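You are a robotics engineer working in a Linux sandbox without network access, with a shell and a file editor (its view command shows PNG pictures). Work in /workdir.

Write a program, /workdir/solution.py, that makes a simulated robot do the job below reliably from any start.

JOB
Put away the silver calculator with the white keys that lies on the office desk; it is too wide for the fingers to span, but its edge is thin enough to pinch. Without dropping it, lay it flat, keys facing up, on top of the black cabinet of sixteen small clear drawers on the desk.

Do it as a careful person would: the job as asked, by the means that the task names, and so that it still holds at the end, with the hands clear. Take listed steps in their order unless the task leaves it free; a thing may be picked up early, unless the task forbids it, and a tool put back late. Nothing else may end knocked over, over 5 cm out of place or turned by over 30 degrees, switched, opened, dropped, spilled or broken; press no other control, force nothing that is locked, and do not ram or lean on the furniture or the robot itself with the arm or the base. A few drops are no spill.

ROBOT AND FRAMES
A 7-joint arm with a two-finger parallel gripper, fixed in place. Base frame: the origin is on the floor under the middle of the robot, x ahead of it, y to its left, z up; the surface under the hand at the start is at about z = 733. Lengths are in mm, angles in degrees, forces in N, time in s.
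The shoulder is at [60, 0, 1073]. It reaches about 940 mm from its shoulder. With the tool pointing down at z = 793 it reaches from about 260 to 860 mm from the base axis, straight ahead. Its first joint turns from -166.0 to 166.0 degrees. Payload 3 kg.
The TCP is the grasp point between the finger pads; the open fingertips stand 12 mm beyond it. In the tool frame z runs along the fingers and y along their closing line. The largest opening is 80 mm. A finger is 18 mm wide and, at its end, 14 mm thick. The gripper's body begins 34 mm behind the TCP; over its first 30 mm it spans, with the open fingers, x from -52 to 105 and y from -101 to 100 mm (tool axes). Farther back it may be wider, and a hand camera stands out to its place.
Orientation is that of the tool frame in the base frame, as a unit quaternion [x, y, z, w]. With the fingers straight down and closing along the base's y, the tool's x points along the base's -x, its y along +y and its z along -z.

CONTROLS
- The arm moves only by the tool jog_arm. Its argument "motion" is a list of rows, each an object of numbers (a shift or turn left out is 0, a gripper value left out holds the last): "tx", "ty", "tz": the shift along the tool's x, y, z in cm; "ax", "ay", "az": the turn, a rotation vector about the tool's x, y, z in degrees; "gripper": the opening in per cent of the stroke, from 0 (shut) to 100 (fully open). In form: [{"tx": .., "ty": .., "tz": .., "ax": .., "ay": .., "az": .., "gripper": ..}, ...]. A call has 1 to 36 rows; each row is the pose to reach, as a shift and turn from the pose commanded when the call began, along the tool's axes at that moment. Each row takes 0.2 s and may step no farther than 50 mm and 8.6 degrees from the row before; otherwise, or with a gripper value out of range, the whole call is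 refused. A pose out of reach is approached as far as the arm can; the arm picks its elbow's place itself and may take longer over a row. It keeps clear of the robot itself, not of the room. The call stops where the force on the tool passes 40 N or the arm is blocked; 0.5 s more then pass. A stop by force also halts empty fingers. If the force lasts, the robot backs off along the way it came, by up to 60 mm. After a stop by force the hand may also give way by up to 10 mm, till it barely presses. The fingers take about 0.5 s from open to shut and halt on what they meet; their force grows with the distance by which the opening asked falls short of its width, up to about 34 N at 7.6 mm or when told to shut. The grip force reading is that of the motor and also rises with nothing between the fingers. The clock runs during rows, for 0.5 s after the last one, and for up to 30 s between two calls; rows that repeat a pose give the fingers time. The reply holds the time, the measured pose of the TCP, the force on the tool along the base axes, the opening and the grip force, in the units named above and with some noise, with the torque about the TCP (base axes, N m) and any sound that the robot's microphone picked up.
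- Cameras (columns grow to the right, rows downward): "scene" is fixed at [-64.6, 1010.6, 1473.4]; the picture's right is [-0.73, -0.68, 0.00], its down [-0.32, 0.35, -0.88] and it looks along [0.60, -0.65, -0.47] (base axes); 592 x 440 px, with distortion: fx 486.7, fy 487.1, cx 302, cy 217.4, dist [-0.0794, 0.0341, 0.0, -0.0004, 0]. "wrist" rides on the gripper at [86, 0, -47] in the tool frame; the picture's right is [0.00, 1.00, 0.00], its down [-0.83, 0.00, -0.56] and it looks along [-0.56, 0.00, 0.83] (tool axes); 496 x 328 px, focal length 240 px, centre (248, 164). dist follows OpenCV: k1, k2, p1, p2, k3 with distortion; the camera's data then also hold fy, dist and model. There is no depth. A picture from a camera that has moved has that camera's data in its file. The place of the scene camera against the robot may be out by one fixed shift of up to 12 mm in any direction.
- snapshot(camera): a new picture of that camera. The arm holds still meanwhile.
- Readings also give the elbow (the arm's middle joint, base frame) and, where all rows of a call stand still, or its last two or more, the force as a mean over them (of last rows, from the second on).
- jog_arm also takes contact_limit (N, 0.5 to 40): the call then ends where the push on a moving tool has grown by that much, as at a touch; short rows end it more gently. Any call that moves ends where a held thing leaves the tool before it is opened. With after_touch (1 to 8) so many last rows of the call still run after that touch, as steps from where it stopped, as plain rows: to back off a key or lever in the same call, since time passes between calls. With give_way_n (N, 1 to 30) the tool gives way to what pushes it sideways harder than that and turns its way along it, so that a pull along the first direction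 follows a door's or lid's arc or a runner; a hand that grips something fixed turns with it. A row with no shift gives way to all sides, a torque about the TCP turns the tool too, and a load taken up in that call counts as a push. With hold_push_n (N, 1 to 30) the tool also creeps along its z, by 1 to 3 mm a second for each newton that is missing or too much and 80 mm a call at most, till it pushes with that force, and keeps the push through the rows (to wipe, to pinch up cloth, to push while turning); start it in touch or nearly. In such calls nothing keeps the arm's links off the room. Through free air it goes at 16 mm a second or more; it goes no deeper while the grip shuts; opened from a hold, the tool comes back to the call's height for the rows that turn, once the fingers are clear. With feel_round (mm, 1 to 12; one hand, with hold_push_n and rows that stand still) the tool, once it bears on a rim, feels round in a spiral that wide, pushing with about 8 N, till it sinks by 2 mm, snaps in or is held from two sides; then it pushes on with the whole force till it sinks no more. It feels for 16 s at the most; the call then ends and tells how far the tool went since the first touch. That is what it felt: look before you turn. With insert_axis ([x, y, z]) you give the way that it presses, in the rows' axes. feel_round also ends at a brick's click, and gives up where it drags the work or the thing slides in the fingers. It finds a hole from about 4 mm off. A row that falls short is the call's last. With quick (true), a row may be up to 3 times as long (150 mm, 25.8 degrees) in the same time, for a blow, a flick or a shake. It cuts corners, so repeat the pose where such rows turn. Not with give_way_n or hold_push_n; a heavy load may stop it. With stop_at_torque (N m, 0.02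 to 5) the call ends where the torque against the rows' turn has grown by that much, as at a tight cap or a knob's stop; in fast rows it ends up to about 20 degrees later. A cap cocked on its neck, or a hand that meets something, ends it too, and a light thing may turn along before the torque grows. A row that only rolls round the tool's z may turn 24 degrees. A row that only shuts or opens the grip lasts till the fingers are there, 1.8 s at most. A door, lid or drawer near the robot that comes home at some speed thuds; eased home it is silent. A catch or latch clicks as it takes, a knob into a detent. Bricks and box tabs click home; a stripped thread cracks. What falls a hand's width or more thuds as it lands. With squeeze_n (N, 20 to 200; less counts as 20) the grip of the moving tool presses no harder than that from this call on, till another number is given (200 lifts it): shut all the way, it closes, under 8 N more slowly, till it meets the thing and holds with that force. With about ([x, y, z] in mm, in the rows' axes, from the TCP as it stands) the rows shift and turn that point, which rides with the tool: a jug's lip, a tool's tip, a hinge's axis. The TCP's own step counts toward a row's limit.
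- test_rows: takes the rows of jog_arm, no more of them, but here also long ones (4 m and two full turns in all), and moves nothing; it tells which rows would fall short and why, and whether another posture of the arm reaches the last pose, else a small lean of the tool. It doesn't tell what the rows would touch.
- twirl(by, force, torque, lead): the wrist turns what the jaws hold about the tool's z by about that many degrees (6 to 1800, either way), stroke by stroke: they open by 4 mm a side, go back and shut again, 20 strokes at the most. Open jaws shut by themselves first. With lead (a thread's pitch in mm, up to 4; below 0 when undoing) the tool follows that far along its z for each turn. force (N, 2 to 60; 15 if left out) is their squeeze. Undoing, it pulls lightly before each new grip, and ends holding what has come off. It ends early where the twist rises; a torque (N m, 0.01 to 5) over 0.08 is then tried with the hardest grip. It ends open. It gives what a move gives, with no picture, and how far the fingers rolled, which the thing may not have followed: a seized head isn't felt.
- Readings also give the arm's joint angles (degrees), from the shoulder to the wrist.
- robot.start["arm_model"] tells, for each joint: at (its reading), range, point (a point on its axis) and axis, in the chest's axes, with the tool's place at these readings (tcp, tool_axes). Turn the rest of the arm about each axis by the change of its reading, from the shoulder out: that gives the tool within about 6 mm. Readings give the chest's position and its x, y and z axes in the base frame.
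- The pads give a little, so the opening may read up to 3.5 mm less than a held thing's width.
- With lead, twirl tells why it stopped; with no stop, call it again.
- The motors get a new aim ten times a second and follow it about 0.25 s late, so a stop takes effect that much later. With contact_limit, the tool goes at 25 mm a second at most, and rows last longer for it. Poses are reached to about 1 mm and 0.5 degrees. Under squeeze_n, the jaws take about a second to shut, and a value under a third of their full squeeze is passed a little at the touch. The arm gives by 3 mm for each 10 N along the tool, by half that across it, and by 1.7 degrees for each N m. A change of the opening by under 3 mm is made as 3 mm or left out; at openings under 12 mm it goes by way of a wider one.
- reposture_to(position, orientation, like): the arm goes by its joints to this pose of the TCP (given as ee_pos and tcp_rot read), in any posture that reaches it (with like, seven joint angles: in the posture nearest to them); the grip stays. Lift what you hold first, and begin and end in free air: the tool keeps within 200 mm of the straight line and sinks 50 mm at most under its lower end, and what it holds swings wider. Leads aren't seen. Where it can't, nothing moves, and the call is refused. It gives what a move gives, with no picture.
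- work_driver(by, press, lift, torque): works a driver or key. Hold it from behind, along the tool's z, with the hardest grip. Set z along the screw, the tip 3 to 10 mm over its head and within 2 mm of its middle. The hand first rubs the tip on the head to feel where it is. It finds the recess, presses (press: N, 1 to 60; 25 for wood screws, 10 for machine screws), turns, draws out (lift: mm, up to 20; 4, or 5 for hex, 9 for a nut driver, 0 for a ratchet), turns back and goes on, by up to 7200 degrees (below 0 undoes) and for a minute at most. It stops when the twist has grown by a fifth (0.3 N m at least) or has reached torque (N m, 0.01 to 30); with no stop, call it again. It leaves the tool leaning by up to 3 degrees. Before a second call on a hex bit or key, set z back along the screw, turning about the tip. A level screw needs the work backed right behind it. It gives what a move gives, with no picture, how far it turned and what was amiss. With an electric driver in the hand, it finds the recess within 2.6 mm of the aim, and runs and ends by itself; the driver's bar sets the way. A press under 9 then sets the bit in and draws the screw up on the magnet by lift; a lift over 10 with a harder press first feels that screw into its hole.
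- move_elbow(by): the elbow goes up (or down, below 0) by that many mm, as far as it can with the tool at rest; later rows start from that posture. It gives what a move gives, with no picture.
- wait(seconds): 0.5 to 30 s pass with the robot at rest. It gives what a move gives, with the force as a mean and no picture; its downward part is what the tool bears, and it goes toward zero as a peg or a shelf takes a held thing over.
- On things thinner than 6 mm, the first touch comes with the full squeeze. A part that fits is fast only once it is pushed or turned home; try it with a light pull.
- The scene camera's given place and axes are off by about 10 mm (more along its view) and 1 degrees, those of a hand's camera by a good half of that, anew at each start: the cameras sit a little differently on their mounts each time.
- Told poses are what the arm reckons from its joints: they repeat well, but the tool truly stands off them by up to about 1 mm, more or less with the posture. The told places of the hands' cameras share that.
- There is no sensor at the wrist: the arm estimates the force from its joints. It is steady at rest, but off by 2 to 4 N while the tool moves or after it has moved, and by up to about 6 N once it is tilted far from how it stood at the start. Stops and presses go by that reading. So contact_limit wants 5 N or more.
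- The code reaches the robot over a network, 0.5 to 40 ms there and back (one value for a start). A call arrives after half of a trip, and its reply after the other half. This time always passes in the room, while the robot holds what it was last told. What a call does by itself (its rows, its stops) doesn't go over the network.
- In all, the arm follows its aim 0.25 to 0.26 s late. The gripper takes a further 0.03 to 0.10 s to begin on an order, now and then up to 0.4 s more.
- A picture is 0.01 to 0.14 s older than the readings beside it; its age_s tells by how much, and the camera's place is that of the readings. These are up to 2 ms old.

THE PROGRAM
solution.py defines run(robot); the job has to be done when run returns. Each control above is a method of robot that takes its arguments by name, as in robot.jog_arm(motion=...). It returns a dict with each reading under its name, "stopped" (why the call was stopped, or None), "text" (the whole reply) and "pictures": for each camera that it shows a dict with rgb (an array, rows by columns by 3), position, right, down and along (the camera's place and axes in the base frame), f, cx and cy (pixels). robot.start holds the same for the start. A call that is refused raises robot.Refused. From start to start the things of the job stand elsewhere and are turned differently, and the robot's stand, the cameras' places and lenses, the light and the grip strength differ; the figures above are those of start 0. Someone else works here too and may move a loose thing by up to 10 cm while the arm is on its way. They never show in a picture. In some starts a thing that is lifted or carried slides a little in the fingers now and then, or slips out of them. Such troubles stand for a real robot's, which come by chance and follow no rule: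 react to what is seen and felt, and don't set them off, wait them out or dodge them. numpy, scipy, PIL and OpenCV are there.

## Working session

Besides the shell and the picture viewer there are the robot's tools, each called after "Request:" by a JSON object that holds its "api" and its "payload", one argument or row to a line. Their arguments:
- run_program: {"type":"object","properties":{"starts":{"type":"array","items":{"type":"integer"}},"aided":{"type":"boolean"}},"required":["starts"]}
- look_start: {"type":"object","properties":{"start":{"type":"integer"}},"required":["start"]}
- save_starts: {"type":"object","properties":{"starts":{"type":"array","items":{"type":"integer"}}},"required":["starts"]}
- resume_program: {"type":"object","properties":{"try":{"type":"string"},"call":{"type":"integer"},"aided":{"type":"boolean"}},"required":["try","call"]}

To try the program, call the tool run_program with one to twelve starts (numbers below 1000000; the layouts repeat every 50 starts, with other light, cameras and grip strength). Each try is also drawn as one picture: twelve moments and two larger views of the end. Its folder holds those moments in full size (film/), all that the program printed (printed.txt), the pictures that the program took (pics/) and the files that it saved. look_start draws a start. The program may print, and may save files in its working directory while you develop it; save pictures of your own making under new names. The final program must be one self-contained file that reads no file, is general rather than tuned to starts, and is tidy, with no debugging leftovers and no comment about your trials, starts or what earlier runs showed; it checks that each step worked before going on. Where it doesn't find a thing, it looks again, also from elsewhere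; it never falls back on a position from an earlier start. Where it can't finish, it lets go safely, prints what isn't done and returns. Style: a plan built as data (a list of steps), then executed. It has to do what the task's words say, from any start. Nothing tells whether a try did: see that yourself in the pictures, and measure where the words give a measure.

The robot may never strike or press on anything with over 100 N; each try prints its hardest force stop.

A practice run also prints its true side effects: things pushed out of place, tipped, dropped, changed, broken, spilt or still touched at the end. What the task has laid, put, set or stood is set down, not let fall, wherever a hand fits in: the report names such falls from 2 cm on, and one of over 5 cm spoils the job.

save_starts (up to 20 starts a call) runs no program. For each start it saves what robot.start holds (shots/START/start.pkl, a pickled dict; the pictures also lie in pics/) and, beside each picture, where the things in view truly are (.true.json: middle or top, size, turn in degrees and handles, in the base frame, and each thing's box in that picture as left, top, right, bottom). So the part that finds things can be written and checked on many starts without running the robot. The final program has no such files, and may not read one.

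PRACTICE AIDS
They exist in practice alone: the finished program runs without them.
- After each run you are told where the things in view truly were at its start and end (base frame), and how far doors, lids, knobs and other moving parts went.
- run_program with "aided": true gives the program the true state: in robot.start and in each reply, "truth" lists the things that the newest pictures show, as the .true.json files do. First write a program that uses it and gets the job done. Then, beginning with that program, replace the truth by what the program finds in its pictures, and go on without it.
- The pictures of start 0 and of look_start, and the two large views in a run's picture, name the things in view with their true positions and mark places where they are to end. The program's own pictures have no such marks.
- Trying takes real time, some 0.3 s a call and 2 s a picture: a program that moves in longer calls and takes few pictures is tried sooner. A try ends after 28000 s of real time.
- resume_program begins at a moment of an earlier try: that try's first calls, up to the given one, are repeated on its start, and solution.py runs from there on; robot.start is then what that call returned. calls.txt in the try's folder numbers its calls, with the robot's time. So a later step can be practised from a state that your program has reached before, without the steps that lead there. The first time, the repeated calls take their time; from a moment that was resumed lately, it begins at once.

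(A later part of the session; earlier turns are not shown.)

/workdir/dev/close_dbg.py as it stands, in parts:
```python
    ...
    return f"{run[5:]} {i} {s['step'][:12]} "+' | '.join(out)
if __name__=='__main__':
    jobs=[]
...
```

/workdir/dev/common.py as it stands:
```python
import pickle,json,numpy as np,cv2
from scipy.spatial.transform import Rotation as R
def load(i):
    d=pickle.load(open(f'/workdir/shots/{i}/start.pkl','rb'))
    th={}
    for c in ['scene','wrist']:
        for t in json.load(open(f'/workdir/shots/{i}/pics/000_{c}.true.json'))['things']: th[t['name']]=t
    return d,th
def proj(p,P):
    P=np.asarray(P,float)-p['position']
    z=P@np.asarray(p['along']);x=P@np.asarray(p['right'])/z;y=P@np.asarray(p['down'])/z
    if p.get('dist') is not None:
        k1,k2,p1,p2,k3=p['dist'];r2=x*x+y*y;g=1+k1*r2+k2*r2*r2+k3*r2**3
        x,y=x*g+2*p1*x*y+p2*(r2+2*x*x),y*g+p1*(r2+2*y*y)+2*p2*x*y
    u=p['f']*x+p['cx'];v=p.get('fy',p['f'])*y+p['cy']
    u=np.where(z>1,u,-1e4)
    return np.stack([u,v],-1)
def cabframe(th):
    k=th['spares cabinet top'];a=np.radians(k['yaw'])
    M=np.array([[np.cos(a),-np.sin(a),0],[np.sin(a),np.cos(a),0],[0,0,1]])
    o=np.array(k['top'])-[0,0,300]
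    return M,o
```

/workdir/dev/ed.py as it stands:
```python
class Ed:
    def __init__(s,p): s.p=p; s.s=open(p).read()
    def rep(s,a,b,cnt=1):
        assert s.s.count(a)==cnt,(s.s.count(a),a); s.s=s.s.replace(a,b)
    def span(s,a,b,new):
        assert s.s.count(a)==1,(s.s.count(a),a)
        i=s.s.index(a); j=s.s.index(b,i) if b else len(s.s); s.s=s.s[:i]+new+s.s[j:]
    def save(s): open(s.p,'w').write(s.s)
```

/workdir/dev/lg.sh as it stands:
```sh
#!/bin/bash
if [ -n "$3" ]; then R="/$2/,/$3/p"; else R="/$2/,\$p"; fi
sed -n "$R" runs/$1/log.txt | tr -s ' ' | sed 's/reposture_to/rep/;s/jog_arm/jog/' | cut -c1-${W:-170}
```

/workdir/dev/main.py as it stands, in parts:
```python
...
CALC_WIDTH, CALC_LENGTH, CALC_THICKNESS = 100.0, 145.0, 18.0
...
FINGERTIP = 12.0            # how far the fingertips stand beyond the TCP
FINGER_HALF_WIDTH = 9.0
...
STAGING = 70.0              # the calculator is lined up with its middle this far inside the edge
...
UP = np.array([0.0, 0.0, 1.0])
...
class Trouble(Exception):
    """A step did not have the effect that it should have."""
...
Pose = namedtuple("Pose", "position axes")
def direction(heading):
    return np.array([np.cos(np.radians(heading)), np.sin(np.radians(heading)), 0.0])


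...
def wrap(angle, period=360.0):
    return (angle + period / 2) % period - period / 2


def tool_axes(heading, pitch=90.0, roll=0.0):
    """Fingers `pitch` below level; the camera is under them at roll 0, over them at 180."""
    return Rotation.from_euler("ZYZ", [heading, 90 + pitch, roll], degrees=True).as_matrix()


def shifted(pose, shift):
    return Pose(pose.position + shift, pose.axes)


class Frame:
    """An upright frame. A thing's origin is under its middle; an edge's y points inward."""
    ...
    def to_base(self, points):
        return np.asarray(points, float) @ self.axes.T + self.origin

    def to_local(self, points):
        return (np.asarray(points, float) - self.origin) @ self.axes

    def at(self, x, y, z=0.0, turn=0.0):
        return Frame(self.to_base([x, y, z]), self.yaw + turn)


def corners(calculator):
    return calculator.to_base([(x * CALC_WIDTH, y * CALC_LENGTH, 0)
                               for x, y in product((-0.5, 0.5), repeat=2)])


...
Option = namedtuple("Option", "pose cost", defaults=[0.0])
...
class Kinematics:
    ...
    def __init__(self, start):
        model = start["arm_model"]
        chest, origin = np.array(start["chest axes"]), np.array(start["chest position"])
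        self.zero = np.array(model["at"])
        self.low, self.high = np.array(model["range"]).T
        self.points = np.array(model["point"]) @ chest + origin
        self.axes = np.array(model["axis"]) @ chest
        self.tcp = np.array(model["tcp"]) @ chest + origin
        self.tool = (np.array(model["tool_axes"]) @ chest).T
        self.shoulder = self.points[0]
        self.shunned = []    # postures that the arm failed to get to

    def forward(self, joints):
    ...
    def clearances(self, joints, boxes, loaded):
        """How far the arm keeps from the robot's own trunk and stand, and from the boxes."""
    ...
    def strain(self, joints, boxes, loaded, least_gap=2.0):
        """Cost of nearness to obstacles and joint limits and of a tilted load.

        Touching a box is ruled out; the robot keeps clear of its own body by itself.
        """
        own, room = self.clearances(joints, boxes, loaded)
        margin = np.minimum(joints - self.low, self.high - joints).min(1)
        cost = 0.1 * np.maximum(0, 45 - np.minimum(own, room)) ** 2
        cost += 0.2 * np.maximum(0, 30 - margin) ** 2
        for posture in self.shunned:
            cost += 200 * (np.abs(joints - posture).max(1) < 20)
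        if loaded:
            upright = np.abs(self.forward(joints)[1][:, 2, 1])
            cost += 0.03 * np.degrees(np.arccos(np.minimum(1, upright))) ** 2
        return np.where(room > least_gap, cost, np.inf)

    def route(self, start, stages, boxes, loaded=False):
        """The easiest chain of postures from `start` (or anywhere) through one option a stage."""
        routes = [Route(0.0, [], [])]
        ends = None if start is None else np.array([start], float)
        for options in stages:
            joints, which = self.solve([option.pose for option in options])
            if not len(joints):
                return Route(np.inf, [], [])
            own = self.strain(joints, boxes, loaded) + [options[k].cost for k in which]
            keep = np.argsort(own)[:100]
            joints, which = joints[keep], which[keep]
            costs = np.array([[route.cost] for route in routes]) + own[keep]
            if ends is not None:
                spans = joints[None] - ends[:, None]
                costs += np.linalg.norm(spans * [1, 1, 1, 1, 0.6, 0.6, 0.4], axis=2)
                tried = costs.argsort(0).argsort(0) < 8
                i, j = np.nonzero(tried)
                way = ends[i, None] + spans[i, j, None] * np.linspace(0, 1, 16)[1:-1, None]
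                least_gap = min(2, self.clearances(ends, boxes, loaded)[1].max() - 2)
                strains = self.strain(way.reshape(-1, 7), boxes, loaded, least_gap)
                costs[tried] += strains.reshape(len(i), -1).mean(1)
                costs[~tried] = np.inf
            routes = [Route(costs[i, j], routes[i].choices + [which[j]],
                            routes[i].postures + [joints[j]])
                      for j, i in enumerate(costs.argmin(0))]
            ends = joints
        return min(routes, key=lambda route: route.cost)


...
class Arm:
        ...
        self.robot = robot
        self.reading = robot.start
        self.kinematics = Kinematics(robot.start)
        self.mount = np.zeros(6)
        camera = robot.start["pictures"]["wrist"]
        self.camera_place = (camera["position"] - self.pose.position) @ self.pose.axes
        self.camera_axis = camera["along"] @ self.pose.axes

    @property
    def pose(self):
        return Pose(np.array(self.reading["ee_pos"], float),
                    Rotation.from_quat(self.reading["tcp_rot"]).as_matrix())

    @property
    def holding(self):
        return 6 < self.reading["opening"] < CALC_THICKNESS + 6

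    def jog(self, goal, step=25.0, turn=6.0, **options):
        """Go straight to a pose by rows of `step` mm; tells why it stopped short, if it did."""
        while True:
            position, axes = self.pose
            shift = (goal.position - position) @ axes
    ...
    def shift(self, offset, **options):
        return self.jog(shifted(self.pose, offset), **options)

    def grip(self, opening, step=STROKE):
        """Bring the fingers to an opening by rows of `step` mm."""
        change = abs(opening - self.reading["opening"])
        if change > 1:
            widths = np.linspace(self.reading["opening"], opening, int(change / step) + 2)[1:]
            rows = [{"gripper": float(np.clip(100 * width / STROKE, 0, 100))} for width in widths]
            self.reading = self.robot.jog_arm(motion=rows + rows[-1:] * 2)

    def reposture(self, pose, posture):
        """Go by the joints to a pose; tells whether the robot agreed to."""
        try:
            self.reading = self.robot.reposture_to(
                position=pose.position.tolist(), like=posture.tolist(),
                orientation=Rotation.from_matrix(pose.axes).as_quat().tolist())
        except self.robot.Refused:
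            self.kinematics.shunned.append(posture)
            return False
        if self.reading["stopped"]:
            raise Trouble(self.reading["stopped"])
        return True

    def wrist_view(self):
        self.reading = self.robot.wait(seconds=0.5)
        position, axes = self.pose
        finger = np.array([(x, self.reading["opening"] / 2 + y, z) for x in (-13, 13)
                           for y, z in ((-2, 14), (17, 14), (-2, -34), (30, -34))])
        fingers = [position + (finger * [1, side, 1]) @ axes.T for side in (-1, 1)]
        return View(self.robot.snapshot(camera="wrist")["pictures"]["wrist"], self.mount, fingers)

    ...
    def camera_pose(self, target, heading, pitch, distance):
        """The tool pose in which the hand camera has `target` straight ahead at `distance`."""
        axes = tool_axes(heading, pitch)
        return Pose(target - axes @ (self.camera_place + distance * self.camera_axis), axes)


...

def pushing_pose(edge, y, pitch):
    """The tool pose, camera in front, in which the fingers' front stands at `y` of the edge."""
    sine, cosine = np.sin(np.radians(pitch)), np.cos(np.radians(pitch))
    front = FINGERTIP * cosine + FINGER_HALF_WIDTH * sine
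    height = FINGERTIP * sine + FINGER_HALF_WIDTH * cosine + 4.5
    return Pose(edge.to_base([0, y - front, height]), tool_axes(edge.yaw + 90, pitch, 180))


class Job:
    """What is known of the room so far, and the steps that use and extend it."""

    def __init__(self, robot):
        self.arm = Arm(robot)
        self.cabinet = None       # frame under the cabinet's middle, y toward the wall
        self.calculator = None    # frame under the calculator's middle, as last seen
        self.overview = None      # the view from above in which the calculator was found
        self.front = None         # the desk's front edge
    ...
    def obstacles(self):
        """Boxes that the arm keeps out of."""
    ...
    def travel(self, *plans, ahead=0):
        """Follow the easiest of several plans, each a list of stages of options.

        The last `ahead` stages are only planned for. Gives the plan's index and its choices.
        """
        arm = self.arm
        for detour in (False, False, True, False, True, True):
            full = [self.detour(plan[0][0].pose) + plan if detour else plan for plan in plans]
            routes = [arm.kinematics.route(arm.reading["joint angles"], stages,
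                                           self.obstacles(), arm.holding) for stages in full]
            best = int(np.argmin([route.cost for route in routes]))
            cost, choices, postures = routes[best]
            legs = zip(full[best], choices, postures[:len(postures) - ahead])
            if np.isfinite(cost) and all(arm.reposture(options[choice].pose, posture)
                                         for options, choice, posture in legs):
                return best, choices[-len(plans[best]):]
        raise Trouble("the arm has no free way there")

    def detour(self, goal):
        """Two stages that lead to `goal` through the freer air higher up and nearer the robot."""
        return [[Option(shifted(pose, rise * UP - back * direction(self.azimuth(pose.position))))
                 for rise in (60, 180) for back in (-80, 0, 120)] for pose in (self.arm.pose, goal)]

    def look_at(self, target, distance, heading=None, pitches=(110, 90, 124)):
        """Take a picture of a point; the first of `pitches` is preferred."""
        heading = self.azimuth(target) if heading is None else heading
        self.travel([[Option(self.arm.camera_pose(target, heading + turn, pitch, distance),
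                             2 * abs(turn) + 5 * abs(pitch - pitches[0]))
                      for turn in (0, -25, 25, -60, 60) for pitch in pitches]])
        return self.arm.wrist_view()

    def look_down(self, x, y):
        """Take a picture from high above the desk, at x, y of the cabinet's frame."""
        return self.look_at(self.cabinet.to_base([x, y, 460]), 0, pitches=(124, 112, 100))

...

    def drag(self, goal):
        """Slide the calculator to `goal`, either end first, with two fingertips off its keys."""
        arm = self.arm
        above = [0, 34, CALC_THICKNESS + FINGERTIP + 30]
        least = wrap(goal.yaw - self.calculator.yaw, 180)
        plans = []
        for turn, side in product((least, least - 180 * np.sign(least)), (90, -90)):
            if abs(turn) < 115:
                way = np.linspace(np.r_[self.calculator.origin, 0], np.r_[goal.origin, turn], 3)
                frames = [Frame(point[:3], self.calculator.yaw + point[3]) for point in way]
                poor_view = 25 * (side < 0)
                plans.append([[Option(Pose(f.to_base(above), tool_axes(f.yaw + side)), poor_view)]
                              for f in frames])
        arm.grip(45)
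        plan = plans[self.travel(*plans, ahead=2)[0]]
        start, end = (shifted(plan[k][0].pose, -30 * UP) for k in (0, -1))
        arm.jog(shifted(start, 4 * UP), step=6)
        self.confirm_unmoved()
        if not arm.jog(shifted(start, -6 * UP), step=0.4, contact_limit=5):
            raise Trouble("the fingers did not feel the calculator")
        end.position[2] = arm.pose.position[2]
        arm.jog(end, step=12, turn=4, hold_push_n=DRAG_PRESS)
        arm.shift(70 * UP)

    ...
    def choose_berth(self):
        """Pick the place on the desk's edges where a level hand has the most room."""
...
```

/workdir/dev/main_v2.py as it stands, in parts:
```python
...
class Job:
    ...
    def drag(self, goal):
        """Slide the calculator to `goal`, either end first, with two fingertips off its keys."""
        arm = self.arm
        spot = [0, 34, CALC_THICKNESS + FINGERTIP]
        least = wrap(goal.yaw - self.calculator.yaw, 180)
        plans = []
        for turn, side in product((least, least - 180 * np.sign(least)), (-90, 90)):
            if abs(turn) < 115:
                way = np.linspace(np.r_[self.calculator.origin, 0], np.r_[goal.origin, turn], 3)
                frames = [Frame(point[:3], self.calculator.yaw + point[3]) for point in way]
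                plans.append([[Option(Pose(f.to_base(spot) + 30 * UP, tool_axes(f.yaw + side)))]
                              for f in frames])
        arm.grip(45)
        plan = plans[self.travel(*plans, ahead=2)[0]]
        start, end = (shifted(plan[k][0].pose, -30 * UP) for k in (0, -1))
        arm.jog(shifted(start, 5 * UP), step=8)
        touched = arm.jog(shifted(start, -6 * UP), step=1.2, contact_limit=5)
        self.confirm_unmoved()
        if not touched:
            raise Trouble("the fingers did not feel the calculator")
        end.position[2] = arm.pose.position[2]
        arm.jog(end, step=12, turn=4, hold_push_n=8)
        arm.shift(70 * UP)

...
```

```bash
cd /workdir && cp dev/main.py dev/main_v3.py && python - <<'EOF'
import sys; sys.path.insert(0,'dev')
from ed import Ed
e=Ed('dev/main.py')
e.rep('''        self.shunned = []    # postures that the arm failed to get to
''','')
e.rep('''        for posture in self.shunned:
            cost += 200 * (np.abs(joints - posture).max(1) < 20)
''','')
e.rep('def route(self, start, stages, boxes, loaded=False):','def route(self, start, stages, boxes, loaded=False, shunned=()):')
e.rep('''            keep = np.argsort(own)[:100]
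''','''            own += sum(200 * (np.abs(joints - posture).max(1) < 20) for posture in shunned)
            keep = np.argsort(own)[:100]
''')
e.rep('''            self.kinematics.shunned.append(posture)
''','')
e.span('''        The last `ahead` stages''','    def detour(self','''        The last `ahead` stages are only planned for. Where the robot refuses a move, other
        postures are tried, then a higher start. Gives the plan's index and its choices.
        """
        arm = self.arm
        for rise in (0, 100, 100):
            if rise and arm.pose.position[2] < arm.kinematics.shoulder[2] + 330:
                arm.shift(rise * UP)
            refused = []
            for detour in (False, False, True):
                full = [self.detour(plan[0][0].pose) + plan if detour else plan for plan in plans]
                routes = [arm.kinematics.route(arm.joints, stages, self.obstacles(), arm.holding,
                                               refused) for stages in full]
                best = int(np.argmin([route.cost for route in routes]))
                cost, choices, postures = routes[best]
                if not np.isfinite(cost):
                    continue
                for k in range(len(postures) - ahead):
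                    if not arm.reposture(full[best][k][choices[k]].pose, postures[k]):
                        refused.append(postures[k])
                        break
                else:
                    return best, choices[-len(plans[best]):]
        raise Trouble("the arm has no free way there")

''')
e.rep('''    @property
    def holding(self):''','''    @property
    def joints(self):
        return np.array(self.reading["joint angles"], float)

    @property
    def holding(self):''')
e.span('''        for turn, side in product((least,''','''        start, end = (shifted(plan''','''        sides = {90: 0, -90: 25} | dict.fromkeys((0, 45, 135, 180, -45, -135), 100)
        for turn, side in product((least, least - 180 * np.sign(least)), sides):
            if abs(turn) < 115:
                way = np.linspace(np.r_[self.calculator.origin, 0], np.r_[goal.origin, turn], 3)
                frames = [Frame(point[:3], self.calculator.yaw + point[3]) for point in way]
                plans.append([[Option(Pose(f.to_base(above), tool_axes(f.yaw + side)), sides[side])]
                              for f in frames])
        plan = plans[self.travel(*plans, ahead=2)[0]]
        crosswise = abs(arm.pose.axes[:, 1] @ self.calculator.axes[:, 0]) > 0.9
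        arm.grip(45 if crosswise else 0)
''')
e.rep('step=0.4, contact_limit=5','step=1.2, contact_limit=5')
e.save()
EOF
cat > dev/fake.py <<'EOF'
import sys,time; sys.path.insert(0,'dev')
from common import load
from main import *
from multiprocessing import Pool
np.set_printoptions(suppress=True,precision=0,linewidth=200)
class Stop(Exception): pass
class Fake:
    class Refused(Exception): pass
    def __init__(s,d): s.start=d; s.r=dict(d,stopped=None)
    def reposture_to(s,position,like,orientation):
        s.r=dict(s.r); s.r.update({'ee_pos':position,'tcp_rot':orientation,'joint angles':like}); return s.r
    def wait(s,**k): return s.r
    def snapshot(s,**k): return s.r
    def jog_arm(s,motion,**k):
        if 'gripper' in motion[0]: s.r=dict(s.r,opening=motion[-1]['gripper']*.8); return s.r
        if sys._getframe(3).f_code.co_name=='travel': raise Trouble('noway')
        raise Stop()
def mkjob(i):
    d,th=load(i); j=Job(Fake(d)); k=th['spares cabinet top']
    j.cabinet=c=Frame(np.array(k['top'])-300*UP,k['yaw']); j.front=c.at(260,-610); j.end=c.at(260,-610,turn=90)
    return j,th
def one(a):
    i,seed=a; rng=np.random.default_rng(seed)
    try: j,th=mkjob(i)
    except KeyError: return None
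    while 1:
        p=np.array([rng.uniform(-100,190),rng.uniform(-550,-260),0])+rng.uniform(50,100)*direction(rng.uniform(0,360))
        F=j.cabinet.at(*p,turn=rng.uniform(-180,180)); C=j.cabinet.to_local(corners(F))
        if C[:,0].min()>-225 and C[:,0].max()<280 and C[:,1].min()>-630 and C[:,1].max()<-95 and (p[0]<-90 or p[1]>-250 or p[1]<-540): break
    j.calculator=F; st='look'; t=time.time()
    try:
        j.look_down(70,-420); st='berth'; j.choose_berth(); st='inspect'; j.look_at(F.origin,260); st='drag'; j.drag(j.berth.at(0,STAGING,turn=90))
    except Stop: st='ok'
    except Trouble: pass
    g=j.arm.kinematics.clearances(j.arm.joints[None],j.obstacles()[:-1],False)
    return i,st,p[:2],round(wrap(F.yaw-j.cabinet.yaw)),round(j.arm.reading['opening']),np.ravel(g),round(time.time()-t)
if __name__=='__main__':
    R=[r for r in Pool(2).map(one,[(i%35,i) for i in range(70)]) if r]
    print(len(R),'narrow',sum(r[4]==0 for r in R),'time',np.mean([r[-1] for r in R]))
    for r in R:
        if r[1]!='ok' or r[5].min()<12: print(*r)
EOF
OMP_NUM_THREADS=1 OPENBLAS_NUM_THREADS=1 timeout 560 python dev/fake.py; python --version
```

```text
70 narrow 11 time 4.4714285714285715
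4 ok [ 160. -215.] -1 45 [262.  10.] 3
6 drag [-136. -301.] 69 80 [180.  37.] 16
10 drag [-143. -309.] 164 80 [207.  49.] 16
11 drag [ -77. -185.] -23 80 [226.  60.] 15
17 ok [-127. -393.] 151 0 [310.   7.] 3
19 ok [-133. -335.] 3 0 [311.  10.] 3
22 ok [  82. -220.] 61 45 [196.  11.] 3
23 drag [-141. -354.] 95 80 [193.   7.] 16
34 ok [-135. -348.] -6 0 [296.   8.] 3
1 drag [-125. -380.] 66 80 [60. 12.] 15
10 drag [-119. -350.] 115 80 [243.  21.] 9
16 ok [-114. -275.] -3 45 [247.   2.] 3
19 ok [  36. -217.] 59 45 [282.   8.] 3
26 ok [ 123. -217.] -82 45 [182.  10.] 5
28 ok [-105. -410.] 176 45 [140.  11.] 2
Python 3.13.15
```

```bash
cd /workdir && python - <<'EOF'
import sys; sys.path.insert(0,'dev')
from ed import Ed
e=Ed('dev/main.py')
e.span('def pushing_pose','class Job:','''def fingertip_drop(pitch):
    """How far under the TCP the fingers end."""
    return FINGERTIP * np.sin(np.radians(pitch)) + FINGER_HALF_WIDTH * np.cos(np.radians(pitch))


def pushing_pose(edge, y, pitch):
    """The tool pose, camera in front, in which the fingers' front stands at `y` of the edge."""
    position = edge.to_base([0, y - fingertip_drop(90 - pitch), fingertip_drop(pitch) + 4.5])
    return Pose(position, tool_axes(edge.yaw + 90, pitch, 180))


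def dragging_pose(calculator, touch, height=0.0):
    """The tool pose in which the fingertips are `height` over the display, clear of the keys."""
    position = calculator.to_base([0, 34, CALC_THICKNESS + fingertip_drop(touch.pitch) + height])
    return Pose(position, tool_axes(calculator.yaw + touch.side, touch.pitch))


# Spread fingers steer the calculator best; shut, leaning ones get at it in a tight spot.
Touch = namedtuple("Touch", "side pitch opening cost")
TOUCHES = [Touch(90, 90, 45, 0), Touch(-90, 90, 45, 20)]
TOUCHES += [Touch(side, 72, 0, 50) for side in range(0, 360, 45)]


''')
e.span('    def drag(self, goal):','''        arm.jog(shifted(start, 4 * UP), step=6)''','''    def drag(self, goal):
        """Slide the calculator to `goal`, either end first, with the fingertips on its face."""
        arm, calculator = self.arm, self.calculator
        least = wrap(goal.yaw - calculator.yaw, 180)
        turns = [turn for turn in (least, least - 180, least + 180) if abs(turn) < 115]
        ways, plans = list(product(turns, TOUCHES)), []
        for turn, touch in ways:
            track = np.linspace(np.r_[calculator.origin, 0], np.r_[goal.origin, turn], 3)
            frames = [Frame(point[:3], calculator.yaw + point[3]) for point in track]
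            plans.append([[Option(dragging_pose(f, touch, 20), touch.cost)] for f in frames])
        turn, touch = ways[self.travel(*plans, ahead=2)[0]]
        arm.grip(touch.opening)
''')
e.rep('arm.jog(shifted(start, 4 * UP), step=6)','arm.jog(dragging_pose(calculator, touch, 4), step=6)')
e.rep('arm.jog(shifted(start, -6 * UP), step=1.2','arm.jog(dragging_pose(calculator, touch, -7), step=1.2')
e.rep('''        end.position[2] = arm.pose.position[2]
''','''        end = dragging_pose(Frame(goal.origin, calculator.yaw + turn), touch)
        end.position[2] = arm.pose.position[2]
''')
e.save()
EOF
OMP_NUM_THREADS=1 OPENBLAS_NUM_THREADS=1 timeout 560 python dev/fake.py
```

```text
70 narrow 24 time 4.914285714285715
4 ok [ 160. -215.] -1 45 [260.  10.] 3
6 ok [-136. -301.] 69 0 [176.   5.] 20
11 ok [ -77. -185.] -23 0 [194.  10.] 6
22 ok [  82. -220.] 61 45 [196.  11.] 4
23 drag [-141. -354.] 95 80 [193.   7.] 22
19 ok [  36. -217.] 59 45 [289.   8.] 4
```

```bash
cd /workdir && python - <<'EOF'
import sys; sys.path.insert(0,'dev')
from ed import Ed
e=Ed('dev/main.py')
e.span('''        self.travel([[Option(self.arm.camera_pose(target''','''        return self.arm.wrist_view()''','''        self.travel([[Option(self.arm.camera_pose(target, heading + turn, pitch, distance + extra),
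                             2 * abs(turn) + 5 * abs(pitch - pitches[0]) + extra)
                      for turn, pitch, extra in product((0, -25, 25, -60, 60), pitches, (0, 70))]])
''')
e.save()
EOF
cat dev/main.py dev/wrap.py > solution.py; cat >> solution.py <<'EOF'
_drag=Job.drag; _T=list(TOUCHES)
def drag(self,goal):
    TOUCHES[:]=_T if hasattr(self,'did') else _T[2:]
    _drag(self,goal); self.did=1
Job.drag=drag
EOF
```

```text
(no output)
```

Request:
{"api": "run_program", "payload": {
  "starts": [12,23,24,25,26,27],
  "aided": true
}}

```text
start 12: the program ran to its end; ended at 149 s after 92 calls; force stops 0; side effects: none; picture: runs/014_start12/film.png
truly, at the start (base frame, mm): calculator middle [-8.0, 509.0, 733.0], turned 19.0 degrees; spares cabinet top top [55.0, 891.0, 1023.0], turned 2.0 degrees; bill lamp switch middle [-204.0, 481.0, 869.0], turned to -25.0 degrees (shut -25.0, open 25.0)
truly, at the end (base frame, mm): calculator middle [82.0, 901.0, 1033.0], turned -90.0 degrees; spares cabinet top top [55.0, 891.0, 1023.0], turned 2.0 degrees; spare knob middle [105.0, 846.0, 965.0], turned -22.0 degrees; top third spares cabinet drawer middle [104.0, 887.0, 971.0], slid to 0.0 (shut 0.0, open 125.0); top right spares cabinet drawer middle [201.0, 890.0, 971.0], slid to 0.0 (shut 0.0, open 125.0); spare knob middle [104.0, 890.0, 965.0], turned 34.0 degrees; top second spares cabinet drawer middle [7.0, 884.0, 971.0], slid to 0.0 (shut 0.0, open 125.0); second third spares cabinet drawer middle [104.0, 887.0, 898.0], slid to 0.0 (shut 0.0, open 125.0); rubber foot middle [202.0, 869.0, 888.0], turned 33.0 degrees; second right spares cabinet drawer middle [201.0, 890.0, 898.0], slid to 0.0 (shut 0.0, open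 125.0); second second spares cabinet drawer middle [7.0, 884.0, 898.0], slid to 0.0 (shut 0.0, open 125.0); top left spares cabinet drawer middle [-90.0, 882.0, 971.0], slid to 0.0 (shut 0.0, open 125.0); third third spares cabinet drawer middle [104.0, 887.0, 825.0], slid to 0.0 (shut 0.0, open 125.0); third right spares cabinet drawer middle [201.0, 890.0, 825.0], slid to 0.0 (shut 0.0, open 125.0); second left spares cabinet drawer middle [-90.0, 882.0, 898.0], slid to 0.0 (shut 0.0, open 125.0); star nozzle middle [8.0, 843.0, 815.0], turned 55.0 degrees
truly, parts that move: bill lamp switch turns from -25 (shut) to 25 (open) degrees: -25 at the start, -25 to -25 on the way, -25 at the end; top third spares cabinet drawer slides from 0 (shut) to 125 (open) mm: 0 at the start, 0 to 0 on the way, 0 at the end; top right spares cabinet drawer slides from 0 (shut) to 125 (open) mm: 0 at the start, 0 to 0 on the way, 0 at the end; top second spares cabinet drawer slides from 0 (shut) to 125 (open) mm: 0 at the start, 0 to 0 on the way, 0 at the end; second third spares cabinet drawer slides from 0 (shut) to 125 (open) mm: 0 at the start, 0 to 0 on the way, 0 at the end; second right spares cabinet drawer slides from 0 (shut) to 125 (open) mm: 0 at the start, 0 to 0 on the way, 0 at the end; second second spares cabinet drawer slides from 0 (shut) to 125 (open) mm: 0 at the start, 0 to 0 on the way, 0 at the end; top left spares cabinet drawer slides from 0 (shut) to 125 (open) mm: 0 at the start, 0 to 0 on the way, 0 at the end
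Could not find the calculator: the arm has no free way there
Could not push it fully onto the top: the calculator has been moved
The calculator lies flat, keys up, on top of the cabinet.

start 23: the program ran to its end; ended at 560 s after 331 calls; force stops 3, the hardest at 40 N; side effects: none; picture: runs/014_start23/film.png
truly, at the start (base frame, mm): calculator middle [435.0, 67.0, 738.0], turned -164.0 degrees; spares cabinet top top [706.0, 549.0, 1028.0], turned -48.0 degrees; spare knob middle [705.0, 482.0, 970.0], turned -71.0 degrees
truly, at the end (base frame, mm): calculator middle [451.0, 77.0, 738.0], turned -70.0 degrees; spares cabinet top top [706.0, 549.0, 1028.0], turned -48.0 degrees; top office desk drawer middle [471.0, 274.0, 597.0], slid to 0.0 (shut 0.0, open 525.0); middle office desk drawer middle [471.0, 274.0, 429.0], slid to 0.0 (shut 0.0, open 525.0)
truly, parts that move: top third spares cabinet drawer slides from 0 (shut) to 125 (open) mm: 0 at the start, 0 to 0 on the way, 0 at the end; top right spares cabinet drawer slides from 0 (shut) to 125 (open) mm: 0 at the start, 0 to 0 on the way, 0 at the end; top second spares cabinet drawer slides from 0 (shut) to 125 (open) mm: 0 at the start, 0 to 0 on the way, 0 at the end; bill lamp switch turns from -25 (shut) to 25 (open) degrees: -25 at the start, -25 to -25 on the way, -25 at the end; second third spares cabinet drawer slides from 0 (shut) to 125 (open) mm: 0 at the start, 0 to 0 on the way, 0 at the end; second right spares cabinet drawer slides from 0 (shut) to 125 (open) mm: 0 at the start, 0 to 0 on the way, 0 at the end; second second spares cabinet drawer slides from 0 (shut) to 125 (open) mm: 0 at the start, 0 to 0 on the way, 0 at the end;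 top left spares cabinet drawer slides from 0 (shut) to 125 (open) mm: 0 at the start, 0 to 0 on the way, 0 at the end
Could not line the calculator up with the edge: the calculator has been moved
Could not line the calculator up with the edge: the calculator does not follow the fingers
Could not line the calculator up with the edge: the calculator does not follow the fingers
Could not line the calculator up with the edge: the calculator does not follow the fingers
Could not line the calculator up with the edge: the calculator does not follow the fingers
Could not line the calculator up with the edge: the calculator does not follow the fingers
Could not line the calculator up with the edge: the calculator does not follow the fingers
Could not line the calculator up with the edge: the calculator does not follow the fingers
Not done: line the calculator up with the edge; push it part way over the edge; pinch its overhanging side; lift it; carry it to the cabinet; set it down across the top's front edge; push it fully onto the top

start 24: the program ran to its end; ended at 133 s after 78 calls; force stops 0; side effects: none; picture: runs/014_start24/film.png
truly, at the start (base frame, mm): calculator middle [218.0, 333.0, 730.0], turned 156.0 degrees; spares cabinet top top [126.0, 851.0, 1020.0], turned -4.0 degrees; bill lamp switch middle [-170.0, 467.0, 866.0], turned to -25.0 degrees (shut -25.0, open 25.0)
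truly, at the end (base frame, mm): calculator middle [204.0, 846.0, 1030.0], turned 87.0 degrees; spares cabinet top top [126.0, 851.0, 1020.0], turned -4.0 degrees; spare knob middle [171.0, 802.0, 963.0], turned -27.0 degrees; top third spares cabinet drawer middle [174.0, 842.0, 968.0], slid to 0.0 (shut 0.0, open 125.0); top right spares cabinet drawer middle [271.0, 836.0, 968.0], slid to 0.0 (shut 0.0, open 125.0); top second spares cabinet drawer middle [77.0, 849.0, 968.0], slid to 0.0 (shut 0.0, open 125.0); second third spares cabinet drawer middle [174.0, 842.0, 895.0], slid to 0.0 (shut 0.0, open 125.0); second right spares cabinet drawer middle [271.0, 836.0, 895.0], slid to 0.0 (shut 0.0, open 125.0); second second spares cabinet drawer middle [77.0, 849.0, 895.0], slid to 0.0 (shut 0.0, open 125.0); top left spares cabinet drawer middle [-20.0, 855.0, 968.0], slid to 0.0 (shut 0.0, open 125.0); third third spares cabinet drawer middle [174.0, 842.0, 822.0], slid to 0.0 (shut 0.0, open 125.0); third right spares cabinet drawer middle [271.0, 836.0, 822.0], slid to 0.0 (shut 0.0, open 125.0); second left spares cabinet drawer middle [-20.0, 855.0, 895.0], slid to 0.0 (shut 0.0, open 125.0); star nozzle middle [74.0, 808.0, 813.0], turned 50.0 degrees; third second spares cabinet drawer middle [77.0, 849.0, 822.0], slid to 0.0 (shut 0.0, open 125.0); third left spares cabinet drawer middle [-20.0, 855.0, 822.0], slid to 0.0 (shut 0.0, open 125.0)
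truly, parts that move: bill lamp switch turns from -25 (shut) to 25 (open) degrees: -25 at the start, -25 to -25 on the way, -25 at the end; top third spares cabinet drawer slides from 0 (shut) to 125 (open) mm: 0 at the start, 0 to 0 on the way, 0 at the end; top right spares cabinet drawer slides from 0 (shut) to 125 (open) mm: 0 at the start, 0 to 0 on the way, 0 at the end; top second spares cabinet drawer slides from 0 (shut) to 125 (open) mm: 0 at the start, 0 to 0 on the way, 0 at the end; second third spares cabinet drawer slides from 0 (shut) to 125 (open) mm: 0 at the start, 0 to 0 on the way, 0 at the end; second right spares cabinet drawer slides from 0 (shut) to 125 (open) mm: 0 at the start, 0 to 0 on the way, 0 at the end; second second spares cabinet drawer slides from 0 (shut) to 125 (open) mm: 0 at the start, 0 to 0 on the way, 0 at the end; top left spares cabinet drawer slides from 0 (shut) to 125 (open) mm: 0 at the start, 0 to 0 on the way, 0 at the end
The calculator lies flat, keys up, on top of the cabinet.

start 25: the program ran to its end; ended at 130 s after 78 calls; force stops 0; side effects: none; picture: runs/014_start25/film.png
truly, at the start (base frame, mm): calculator middle [165.0, 598.0, 735.0], turned -127.0 degrees; spares cabinet top top [75.0, 875.0, 1025.0], turned -4.0 degrees
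truly, at the end (base frame, mm): calculator middle [156.0, 869.0, 1035.0], turned 86.0 degrees; spares cabinet top top [75.0, 875.0, 1025.0], turned -4.0 degrees; top third spares cabinet drawer middle [123.0, 867.0, 973.0], slid to 0.0 (shut 0.0, open 125.0); top right spares cabinet drawer middle [220.0, 861.0, 973.0], slid to 0.0 (shut 0.0, open 125.0); top second spares cabinet drawer middle [26.0, 873.0, 973.0], slid to 0.0 (shut 0.0, open 125.0); second third spares cabinet drawer middle [123.0, 867.0, 900.0], slid to 0.0 (shut 0.0, open 125.0); second right spares cabinet drawer middle [220.0, 861.0, 900.0], slid to 0.0 (shut 0.0, open 125.0); second second spares cabinet drawer middle [26.0, 873.0, 900.0], slid to 0.0 (shut 0.0, open 125.0); top left spares cabinet drawer middle [-70.0, 879.0, 973.0], slid to 0.0 (shut 0.0, open 125.0); third third spares cabinet drawer middle [123.0, 867.0, 827.0], slid to 0.0 (shut 0.0, open 125.0); third right spares cabinet drawer middle [220.0, 861.0, 827.0], slid to 0.0 (shut 0.0, open 125.0); second left spares cabinet drawer middle [-70.0, 879.0, 900.0], slid to 0.0 (shut 0.0, open 125.0); third second spares cabinet drawer middle [26.0, 873.0, 827.0], slid to 0.0 (shut 0.0, open 125.0); third left spares cabinet drawer middle [-70.0, 879.0, 827.0], slid to 0.0 (shut 0.0, open 125.0); bottom third spares cabinet drawer middle [123.0, 867.0, 754.0], slid to 0.0 (shut 0.0, open 125.0); bottom right spares cabinet drawer middle [220.0, 861.0, 754.0], slid to 0.0 (shut 0.0, open 125.0)
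truly, parts that move: top third spares cabinet drawer slides from 0 (shut) to 125 (open) mm: 0 at the start, 0 to 0 on the way, 0 at the end; top right spares cabinet drawer slides from 0 (shut) to 125 (open) mm: 0 at the start, 0 to 0 on the way, 0 at the end; top second spares cabinet drawer slides from 0 (shut) to 125 (open) mm: 0 at the start, 0 to 0 on the way, 0 at the end; second third spares cabinet drawer slides from 0 (shut) to 125 (open) mm: 0 at the start, 0 to 0 on the way, 0 at the end; second right spares cabinet drawer slides from 0 (shut) to 125 (open) mm: 0 at the start, 0 to 0 on the way, 0 at the end; second second spares cabinet drawer slides from 0 (shut) to 125 (open) mm: 0 at the start, 0 to 0 on the way, 0 at the end; top left spares cabinet drawer slides from 0 (shut) to 125 (open) mm: 0 at the start, 0 to 0 on the way, 0 at the end; third third spares cabinet drawer slides from 0 (shut) to 125 (open) mm: 0 at the start, 0 to 0 on the way, 0 at the end
The calculator lies flat, keys up, on top of the cabinet.

start 26: the program ran to its end; ended at 447 s after 293 calls; force stops 2, the hardest at 40 N; side effects: none; picture: runs/014_start26/film.png
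truly, at the start (base frame, mm): calculator middle [513.0, 393.0, 744.0], turned -150.0 degrees; spares cabinet top top [781.0, 507.0, 1034.0], turned -91.0 degrees
truly, at the end (base frame, mm): calculator middle [778.0, 426.0, 1044.0], turned 179.0 degrees; spares cabinet top top [781.0, 507.0, 1034.0], turned -91.0 degrees; spare knob middle [734.0, 460.0, 977.0], turned -115.0 degrees; top third spares cabinet drawer middle [775.0, 458.0, 982.0], slid to 0.0 (shut 0.0, open 125.0); top right spares cabinet drawer middle [772.0, 362.0, 982.0], slid to 0.0 (shut 0.0, open 125.0); spare knob middle [777.0, 458.0, 977.0], turned -59.0 degrees; top second spares cabinet drawer middle [777.0, 555.0, 982.0], slid to 0.0 (shut 0.0, open 125.0); second third spares cabinet drawer middle [775.0, 458.0, 909.0], slid to 0.0 (shut 0.0, open 125.0); rubber foot middle [752.0, 362.0, 900.0], turned -60.0 degrees; second right spares cabinet drawer middle [772.0, 362.0, 909.0], slid to 0.0 (shut 0.0, open 125.0); second second spares cabinet drawer middle [777.0, 555.0, 909.0], slid to 0.0 (shut 0.0, open 125.0); top left spares cabinet drawer middle [780.0, 652.0, 982.0], slid to 0.0 (shut 0.0, open 125.0); third third spares cabinet drawer middle [775.0, 458.0, 836.0], slid to 0.0 (shut 0.0, open 125.0); hose fitting middle [738.0, 653.0, 906.0], turned -30.0 degrees; third right spares cabinet drawer middle [772.0, 362.0, 836.0], slid to 0.0 (shut 0.0, open 125.0); second left spares cabinet drawer middle [780.0, 652.0, 909.0], slid to 0.0 (shut 0.0, open 125.0)
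truly, parts that move: bill lamp switch turns from -25 (shut) to 25 (open) degrees: -25 at the start, -25 to -25 on the way, -25 at the end; top third spares cabinet drawer slides from 0 (shut) to 125 (open) mm: 0 at the start, 0 to 0 on the way, 0 at the end; top second spares cabinet drawer slides from 0 (shut) to 125 (open) mm: 0 at the start, 0 to 0 on the way, 0 at the end; top right spares cabinet drawer slides from 0 (shut) to 125 (open) mm: 0 at the start, 0 to 0 on the way, 0 at the end; second third spares cabinet drawer slides from 0 (shut) to 125 (open) mm: 0 at the start, 0 to 0 on the way, 0 at the end; top left spares cabinet drawer slides from 0 (shut) to 125 (open) mm: 0 at the start, 0 to 0 on the way, 0 at the end; second second spares cabinet drawer slides from 0 (shut) to 125 (open) mm: 0 at the start, 0 to 0 on the way, 0 at the end; third right spares cabinet drawer slides from 0 (shut) to 125 (open) mm: 0 at the start, 0 to 0 on the way, 0 at the end
Could not line the calculator up with the edge: the calculator does not follow the fingers
Could not line the calculator up with the edge: the calculator does not follow the fingers
Could not line the calculator up with the edge: the calculator does not follow the fingers
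Could not line the calculator up with the edge: the calculator does not follow the fingers
Could not line the calculator up with the edge: the calculator does not follow the fingers
The calculator lies flat, keys up, on top of the cabinet.

start 27: the program ran to its end; ended at 140 s after 88 calls; force stops 0; side effects: none; picture: runs/014_start27/film.png
truly, at the start (base frame, mm): calculator middle [508.0, 324.0, 734.0], turned 49.0 degrees; spares cabinet top top [867.0, 250.0, 1024.0], turned -95.0 degrees; bill lamp switch middle [489.0, 553.0, 870.0], turned to -25.0 degrees (shut -25.0, open 25.0)
truly, at the end (base frame, mm): calculator middle [870.0, 326.0, 1034.0], turned -6.0 degrees; spares cabinet top top [867.0, 250.0, 1024.0], turned -95.0 degrees; top second spares cabinet drawer middle [866.0, 298.0, 972.0], slid to 0.0 (shut 0.0, open 125.0); top left spares cabinet drawer middle [874.0, 395.0, 972.0], slid to 0.0 (shut 0.0, open 125.0); top third spares cabinet drawer middle [858.0, 202.0, 972.0], slid to 0.0 (shut 0.0, open 125.0); second second spares cabinet drawer middle [866.0, 298.0, 899.0], slid to 0.0 (shut 0.0, open 125.0); second left spares cabinet drawer middle [874.0, 395.0, 899.0], slid to 0.0 (shut 0.0, open 125.0); second third spares cabinet drawer middle [858.0, 202.0, 899.0], slid to 0.0 (shut 0.0, open 125.0); top right spares cabinet drawer middle [850.0, 105.0, 972.0], slid to 0.0 (shut 0.0, open 125.0); third second spares cabinet drawer middle [866.0, 298.0, 826.0], slid to 0.0 (shut 0.0, open 125.0); third left spares cabinet drawer middle [874.0, 395.0, 826.0], slid to 0.0 (shut 0.0, open 125.0); second right spares cabinet drawer middle [850.0, 105.0, 899.0], slid to 0.0 (shut 0.0, open 125.0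); third third spares cabinet drawer middle [858.0, 202.0, 826.0], slid to 0.0 (shut 0.0, open 125.0); third right spares cabinet drawer middle [850.0, 105.0, 826.0], slid to 0.0 (shut 0.0, open 125.0); bill lamp switch middle [489.0, 553.0, 870.0], turned to -25.0 degrees (shut -25.0, open 25.0); bottom second spares cabinet drawer middle [866.0, 298.0, 753.0], slid to 0.0 (shut 0.0, open 125.0)
truly, parts that move: bill lamp switch turns from -25 (shut) to 25 (open) degrees: -25 at the start, -25 to -25 on the way, -25 at the end; top third spares cabinet drawer slides from 0 (shut) to 125 (open) mm: 0 at the start, 0 to 0 on the way, 0 at the end; top right spares cabinet drawer slides from 0 (shut) to 125 (open) mm: 0 at the start, 0 to 0 on the way, 0 at the end; top second spares cabinet drawer slides from 0 (shut) to 125 (open) mm: 0 at the start, 0 to 0 on the way, 0 at the end; second third spares cabinet drawer slides from 0 (shut) to 125 (open) mm: 0 at the start, 0 to 0 on the way, 0 at the end; second right spares cabinet drawer slides from 0 (shut) to 125 (open) mm: 0 at the start, 0 to 0 on the way, 0 at the end; second second spares cabinet drawer slides from 0 (shut) to 125 (open) mm: 0 at the start, 0 to 0 on the way, 0 at the end; top left spares cabinet drawer slides from 0 (shut) to 125 (open) mm: 0 at the start, 0 to 0 on the way, 0 at the end
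The calculator lies flat, keys up, on top of the cabinet.
```

```bash
cd /workdir; W=130 dev/lg.sh 014_start23 '> choose' | sed -n '1,60p'; echo ==== ; W=130 dev/lg.sh 014_start26 '> choose' | sed -n '1,36p'
```

```text
> choose an edge of the desk
 calc err [-0.6 -0.5 1.1] 1.5 true in cab [ 165.5 -527.2 8.9] -117
 berth [ 249.9 -526. 0. ] 90 shoulder [ -44. -845.3 343.8]
> line the calculator up with the edge
 rep 34.0 [436.2, 65.7, 908.4] F [1.0, -0.3, 1.2] op 80.0 0.0 q [ 16 -2 -7 145 0 57 0] 
 match calc 0.92 [434.1 66.8 729.1] -162.5
 rep 42.4 [444.4, 34.7, 781.3] F [1.2, -0.2, 0.8] op 80.0 0.0 q [ -5 18 10 145 -12 35 -181] 
 jog 44.1 [444.4, 34.7, 781.3] F [1.2, -0.2, 0.8] op 0.0 26.8 q [ -5 18 10 145 -12 35 -181] 
 jog 45.2 [444.2, 33.8, 765.2] F [0.6, -0.9, 0.9] op 0.0 26.4 q [ -3 21 7 144 -12 33 -181] 
 match calc 0.27 [423.6 56. 729.1] -173.5
 TROUBLE the calculator has been moved
 jog 48.0 [444.2, 34.3, 835.3] F [0.0, -0.9, 0.7] op 0.0 26.8 q [ -5 9 10 147 -8 43 -186] 
> find the calculator
 rep 53.3 [487.6, 231.0, 1102.2] F [1.1, -0.7, 1.1] op 0.0 26.8 q [ -1 12 32 98 -4 105 5] 
 match calc 0.93 [470. 116.3 729.1] -162.0
 calc err [-1. 0.3 1.1] 1.0 true in cab [ 154.7 -467.4 8.9] -116
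> choose an edge of the desk
 calc err [-1. 0.3 1.1] 1.0 true in cab [ 154.7 -467.4 8.9] -116
 berth [ 249.9 -526. 0. ] 90 shoulder [ -44. -845.3 343.8]
> line the calculator up with the edge
 rep 58.2 [472.1, 115.3, 907.8] F [1.5, -1.4, 1.5] op 0.0 26.1 q [-26 7 42 136 -6 59 4] 
 match calc 0.93 [470.7 115.8 729.1] -162.0
 rep 67.2 [481.1, 83.6, 780.9] F [0.5, 0.2, -0.5] op 0.0 26.8 q [ -36 26 39 147 4 18 -111] 
 jog 68.3 [481.8, 83.3, 765.5] F [0.8, -1.4, -0.7] op 0.0 26.6 q [ -34 28 36 146 2 16 -110] 
 match calc 0.90 [469.2 117.3 729.1] -162.1
 jog 71.6 [481.2, 83.4, 760.3] F [0.4, -1.0, 0.0] op 0.0 26.8 q [ -33 29 36 146 2 16 -110] stopped in row 8: the force on the tool
 jog 78.0 [471.7, 81.9, 760.2] F [0.9, -1.6, 8.2] op 0.0 25.9 q [ -28 31 37 137 -45 43 -175] 
 jog 79.1 [470.3, 81.9, 828.0] F [0.7, -0.6, 1.1] op 0.0 25.7 q [ -35 20 46 140 -32 47 -184] 
 rep 84.2 [447.9, 57.4, 907.9] F [0.6, -0.9, 0.1] op 0.0 26.7 q [-31 0 39 143 0 57 0] 
 match calc 0.90 [475.5 114.6 729.1] -158.1
 rep 92.5 [488.7, 83.1, 779.1] F [-0.1, -0.9, -0.2] op 0.0 26.6 q [ -4 20 12 147 -18 14 92] 
 jog 93.9 [488.7, 83.1, 778.9] F [0.1, -0.7, -0.1] op 44.8 0.0 q [ -4 20 12 147 -18 14 92] 
 jog 95.0 [488.1, 82.7, 763.6] F [-0.4, -0.9, -0.6] op 44.8 0.0 q [ -2 23 9 147 -19 11 93] 
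 match calc 0.76 [476.4 112.2 729.1] -157.9
 jog 97.8 [487.8, 83.4, 758.6] F [-0.4, -1.2, -1.1] op 44.8 0.1 q [ -2 24 9 146 -20 10 94] stopped in row 6: the force on the tool
 jog 104.0 [472.6, 80.9, 757.8] F [-0.5, -0.7, 7.9] op 45.0 0.3 q [-23 26 24 146 -49 14 5] 
 jog 105.1 [472.0, 80.2, 824.5] F [0.4, -0.4, -0.4] op 44.8 0.0 q [-38 14 44 151 -28 21 -12] 
 rep 106.7 [448.8, 56.9, 908.4] F [1.1, -1.0, 1.6] op 44.8 0.1 q [-39 0 47 143 0 57 0] 
 match calc 0.90 [490.6 114.2 729.1] -129.4
 rep 115.4 [516.8, 92.5, 778.8] F [0.1, -1.5, 0.2] op 44.8 0.1 q [-30 29 34 139 -45 23 83] 
 jog 116.6 [516.5, 92.9, 763.1] F [0.2, -0.4, 0.4] op 44.8 0.2 q [-28 31 32 138 -47 21 85] 
 match calc 0.81 [491.6 111.5 729.1] -129.4
 jog 119.8 [517.4, 93.1, 758.4] F [0.3, -0.4, -0.2] op 44.8 0.0 q [-27 32 31 138 -48 21 86] stopped in row 8: the force on the too
 jog 124.5 [472.6, 79.3, 757.5] F [1.5, -2.2, 8.2] op 45.2 1.3 q [-39 32 38 144 -64 22 15] 
 jog 125.7 [471.1, 79.6, 825.0] F [1.0, -0.5, -0.3] op 44.8 0.0 q [-54 20 57 150 -43 25 -1] 
 rep 127.5 [448.8, 57.3, 908.4] F [1.8, -1.5, -0.6] op 44.8 0.1 q [-41 0 49 143 0 57 0] 
 match calc 0.90 [489.8 113.2 729.1] -123.9
 rep 136.1 [518.3, 94.1, 779.2] F [0.8, -0.7, -0.1] op 44.8 0.1 q [-31 29 36 139 -46 24 78] 
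 jog 137.3 [518.4, 94.6, 763.0] F [0.2, -0.3, -0.4] op 44.8 0.0 q [-29 32 33 138 -49 22 81] 
 match calc 0.81 [491.2 110.8 729.1] -123.8
 jog 140.2 [517.9, 94.0, 758.4] F [-0.2, -0.1, 0.3] op 44.8 0.0 q [-28 32 32 137 -50 21 82] stopped in row 7: the force on the too
 jog 144.7 [471.9, 81.3, 757.8] F [1.9, -1.2, 5.0] op 45.2 1.4 q [-40 32 39 144 -64 22 15] 
 jog 145.8 [471.4, 80.6, 825.5] F [0.2, -0.3, -0.4] op 44.8 0.2 q [-55 21 58 150 -44 26 0] 
 TROUBLE the calculator does not follow the fingers
> find the calculator
 rep 148.5 [487.1, 231.1, 1102.2] F [0.5, -0.3, 1.5] op 44.8 0.1 q [-23 18 58 98 -10 106 11] 
 match calc 0.93 [488.3 112. 729.1] -121.0
 calc err [-0.7 1. 1.1] 1.0 true in cab [ 170.7 -457.7 8.9] -75
> choose an edge of the desk
 calc err [-0.7 1. 1.1] 1.0 true in cab [ 170.7 -457.7 8.9] -75
====
> choose an edge of the desk
 calc err [ 0.2 -0.7 -0.1] 1.0 true in cab [ 118.4 -267.2 10.1] -59
 berth [ 256.5 -322. 0. ] 90 shoulder [ 518.9 -713.6 339.1]
> line the calculator up with the edge
 rep 37.1 [516.1, 392.9, 913.0] F [-3.0, -3.5, -0.5] op 80.1 0.1 q [ 51 32 -12 96 6 74 -4] 
 match calc 0.91 [512.8 392.2 733.9] -149.0
 rep 44.0 [530.3, 363.2, 786.3] F [-2.0, 1.0, 0.4] op 80.1 0.0 q [ 39 35 -4 115 38 35 -117] 
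 jog 45.8 [530.2, 363.1, 786.2] F [-2.0, 1.0, 0.3] op 0.0 32.9 q [ 39 35 -4 115 38 35 -117] 
 jog 46.9 [530.9, 362.9, 769.9] F [-1.6, -0.4, -0.1] op 0.0 33.1 q [ 39 37 -3 114 38 33 -118] 
 match calc 0.50 [512.2 393.4 733.9] -149.9
 jog 49.9 [530.5, 362.9, 767.1] F [0.0, -0.2, 2.0] op 0.0 32.8 q [ 40 38 -4 114 39 33 -118] stopped in row 6: the force on the too
 jog 53.5 [491.8, 327.0, 767.1] F [-2.3, -0.8, 4.2] op 0.0 33.1 q [ 35 35 0 115 16 45 -157] 
 jog 54.6 [490.5, 326.0, 834.7] F [-0.4, -2.4, 0.1] op 0.0 33.0 q [ 34 27 0 117 14 52 -155] 
 rep 59.1 [458.9, 326.1, 913.3] F [-1.6, -3.3, -1.0] op 0.0 33.1 q [ 40 17 -1 117 0 65 0] 
 match calc 0.92 [466.1 343.9 733.9] -113.9
 rep 64.9 [497.3, 330.3, 783.7] F [-0.8, -1.1, 3.5] op 0.0 33.6 q [ 42 30 -5 126 6 24 57] 
 jog 66.2 [497.2, 330.4, 783.7] F [-2.5, -3.4, 3.2] op 44.5 0.1 q [ 42 30 -5 126 6 24 56] 
 jog 67.4 [497.1, 329.8, 767.7] F [-2.3, -1.8, 1.3] op 44.5 0.0 q [ 43 32 -5 126 6 23 57] 
 match calc 0.81 [467.1 343.2 733.9] -114.0
 jog 70.2 [497.2, 330.3, 765.0] F [-4.8, -1.2, 6.0] op 44.5 0.2 q [ 42 32 -4 126 6 22 56] stopped in row 6: the force on the tool 
 jog 72.4 [491.3, 325.7, 764.9] F [-2.6, -1.6, 6.7] op 44.5 0.4 q [ 38 32 -1 127 0 22 38] 
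 jog 73.6 [490.6, 324.1, 831.8] F [-1.5, -3.7, 0.9] op 44.5 0.1 q [ 37 22 0 129 0 29 38] 
 rep 75.3 [459.4, 326.3, 913.6] F [-2.2, -2.3, -0.1] op 44.5 0.0 q [ 38 17 2 118 -1 65 1] 
 match calc 0.92 [469.3 338.3 733.9] -109.1
 rep 81.2 [501.6, 327.0, 783.9] F [-1.4, -2.7, 1.5] op 44.5 0.1 q [ 35 30 1 126 -1 25 56] 
 jog 82.3 [501.3, 327.4, 767.5] F [-0.4, -3.0, 2.1] op 44.5 0.1 q [ 36 32 0 125 -2 23 57] 
 match calc 0.80 [470.5 337.8 733.9] -109.4
 jog 85.2 [501.3, 327.7, 765.0] F [-0.7, -2.4, 2.0] op 44.5 0.0 q [ 36 32 0 125 -2 22 57] stopped in row 6: the force on the tool 
 jog 86.8 [490.8, 325.7, 764.7] F [-3.5, -1.1, 6.3] op 44.5 0.0 q [ 32 32 4 127 -6 22 43] 
 jog 87.9 [491.0, 324.3, 832.3] F [-0.6, -0.2, 1.2] op 44.5 0.0 q [ 31 22 6 129 -4 29 41] 
 rep 89.7 [459.5, 326.1, 913.0] F [0.8, -3.2, 1.0] op 44.5 0.0 q [ 38 18 1 117 0 66 0] 
 match calc 0.92 [469.6 338. 733.9] -109.0
 rep 95.6 [502.3, 326.5, 783.9] F [-1.7, -1.1, 2.7] op 44.5 0.1 q [ 35 30 1 126 -1 25 56] 
 jog 96.7 [501.3, 327.4, 767.4] F [-2.4, -2.3, 1.8] op 44.5 0.1 q [ 35 32 1 126 -1 22 56] 
 match calc 0.81 [471.1 337.7 733.9] -109.2
 jog 99.5 [501.3, 327.5, 765.2] F [-4.9, -1.3, 8.7] op 44.5 0.0 q [ 35 32 1 125 -1 22 56] stopped in row 6: the force on the tool 
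```

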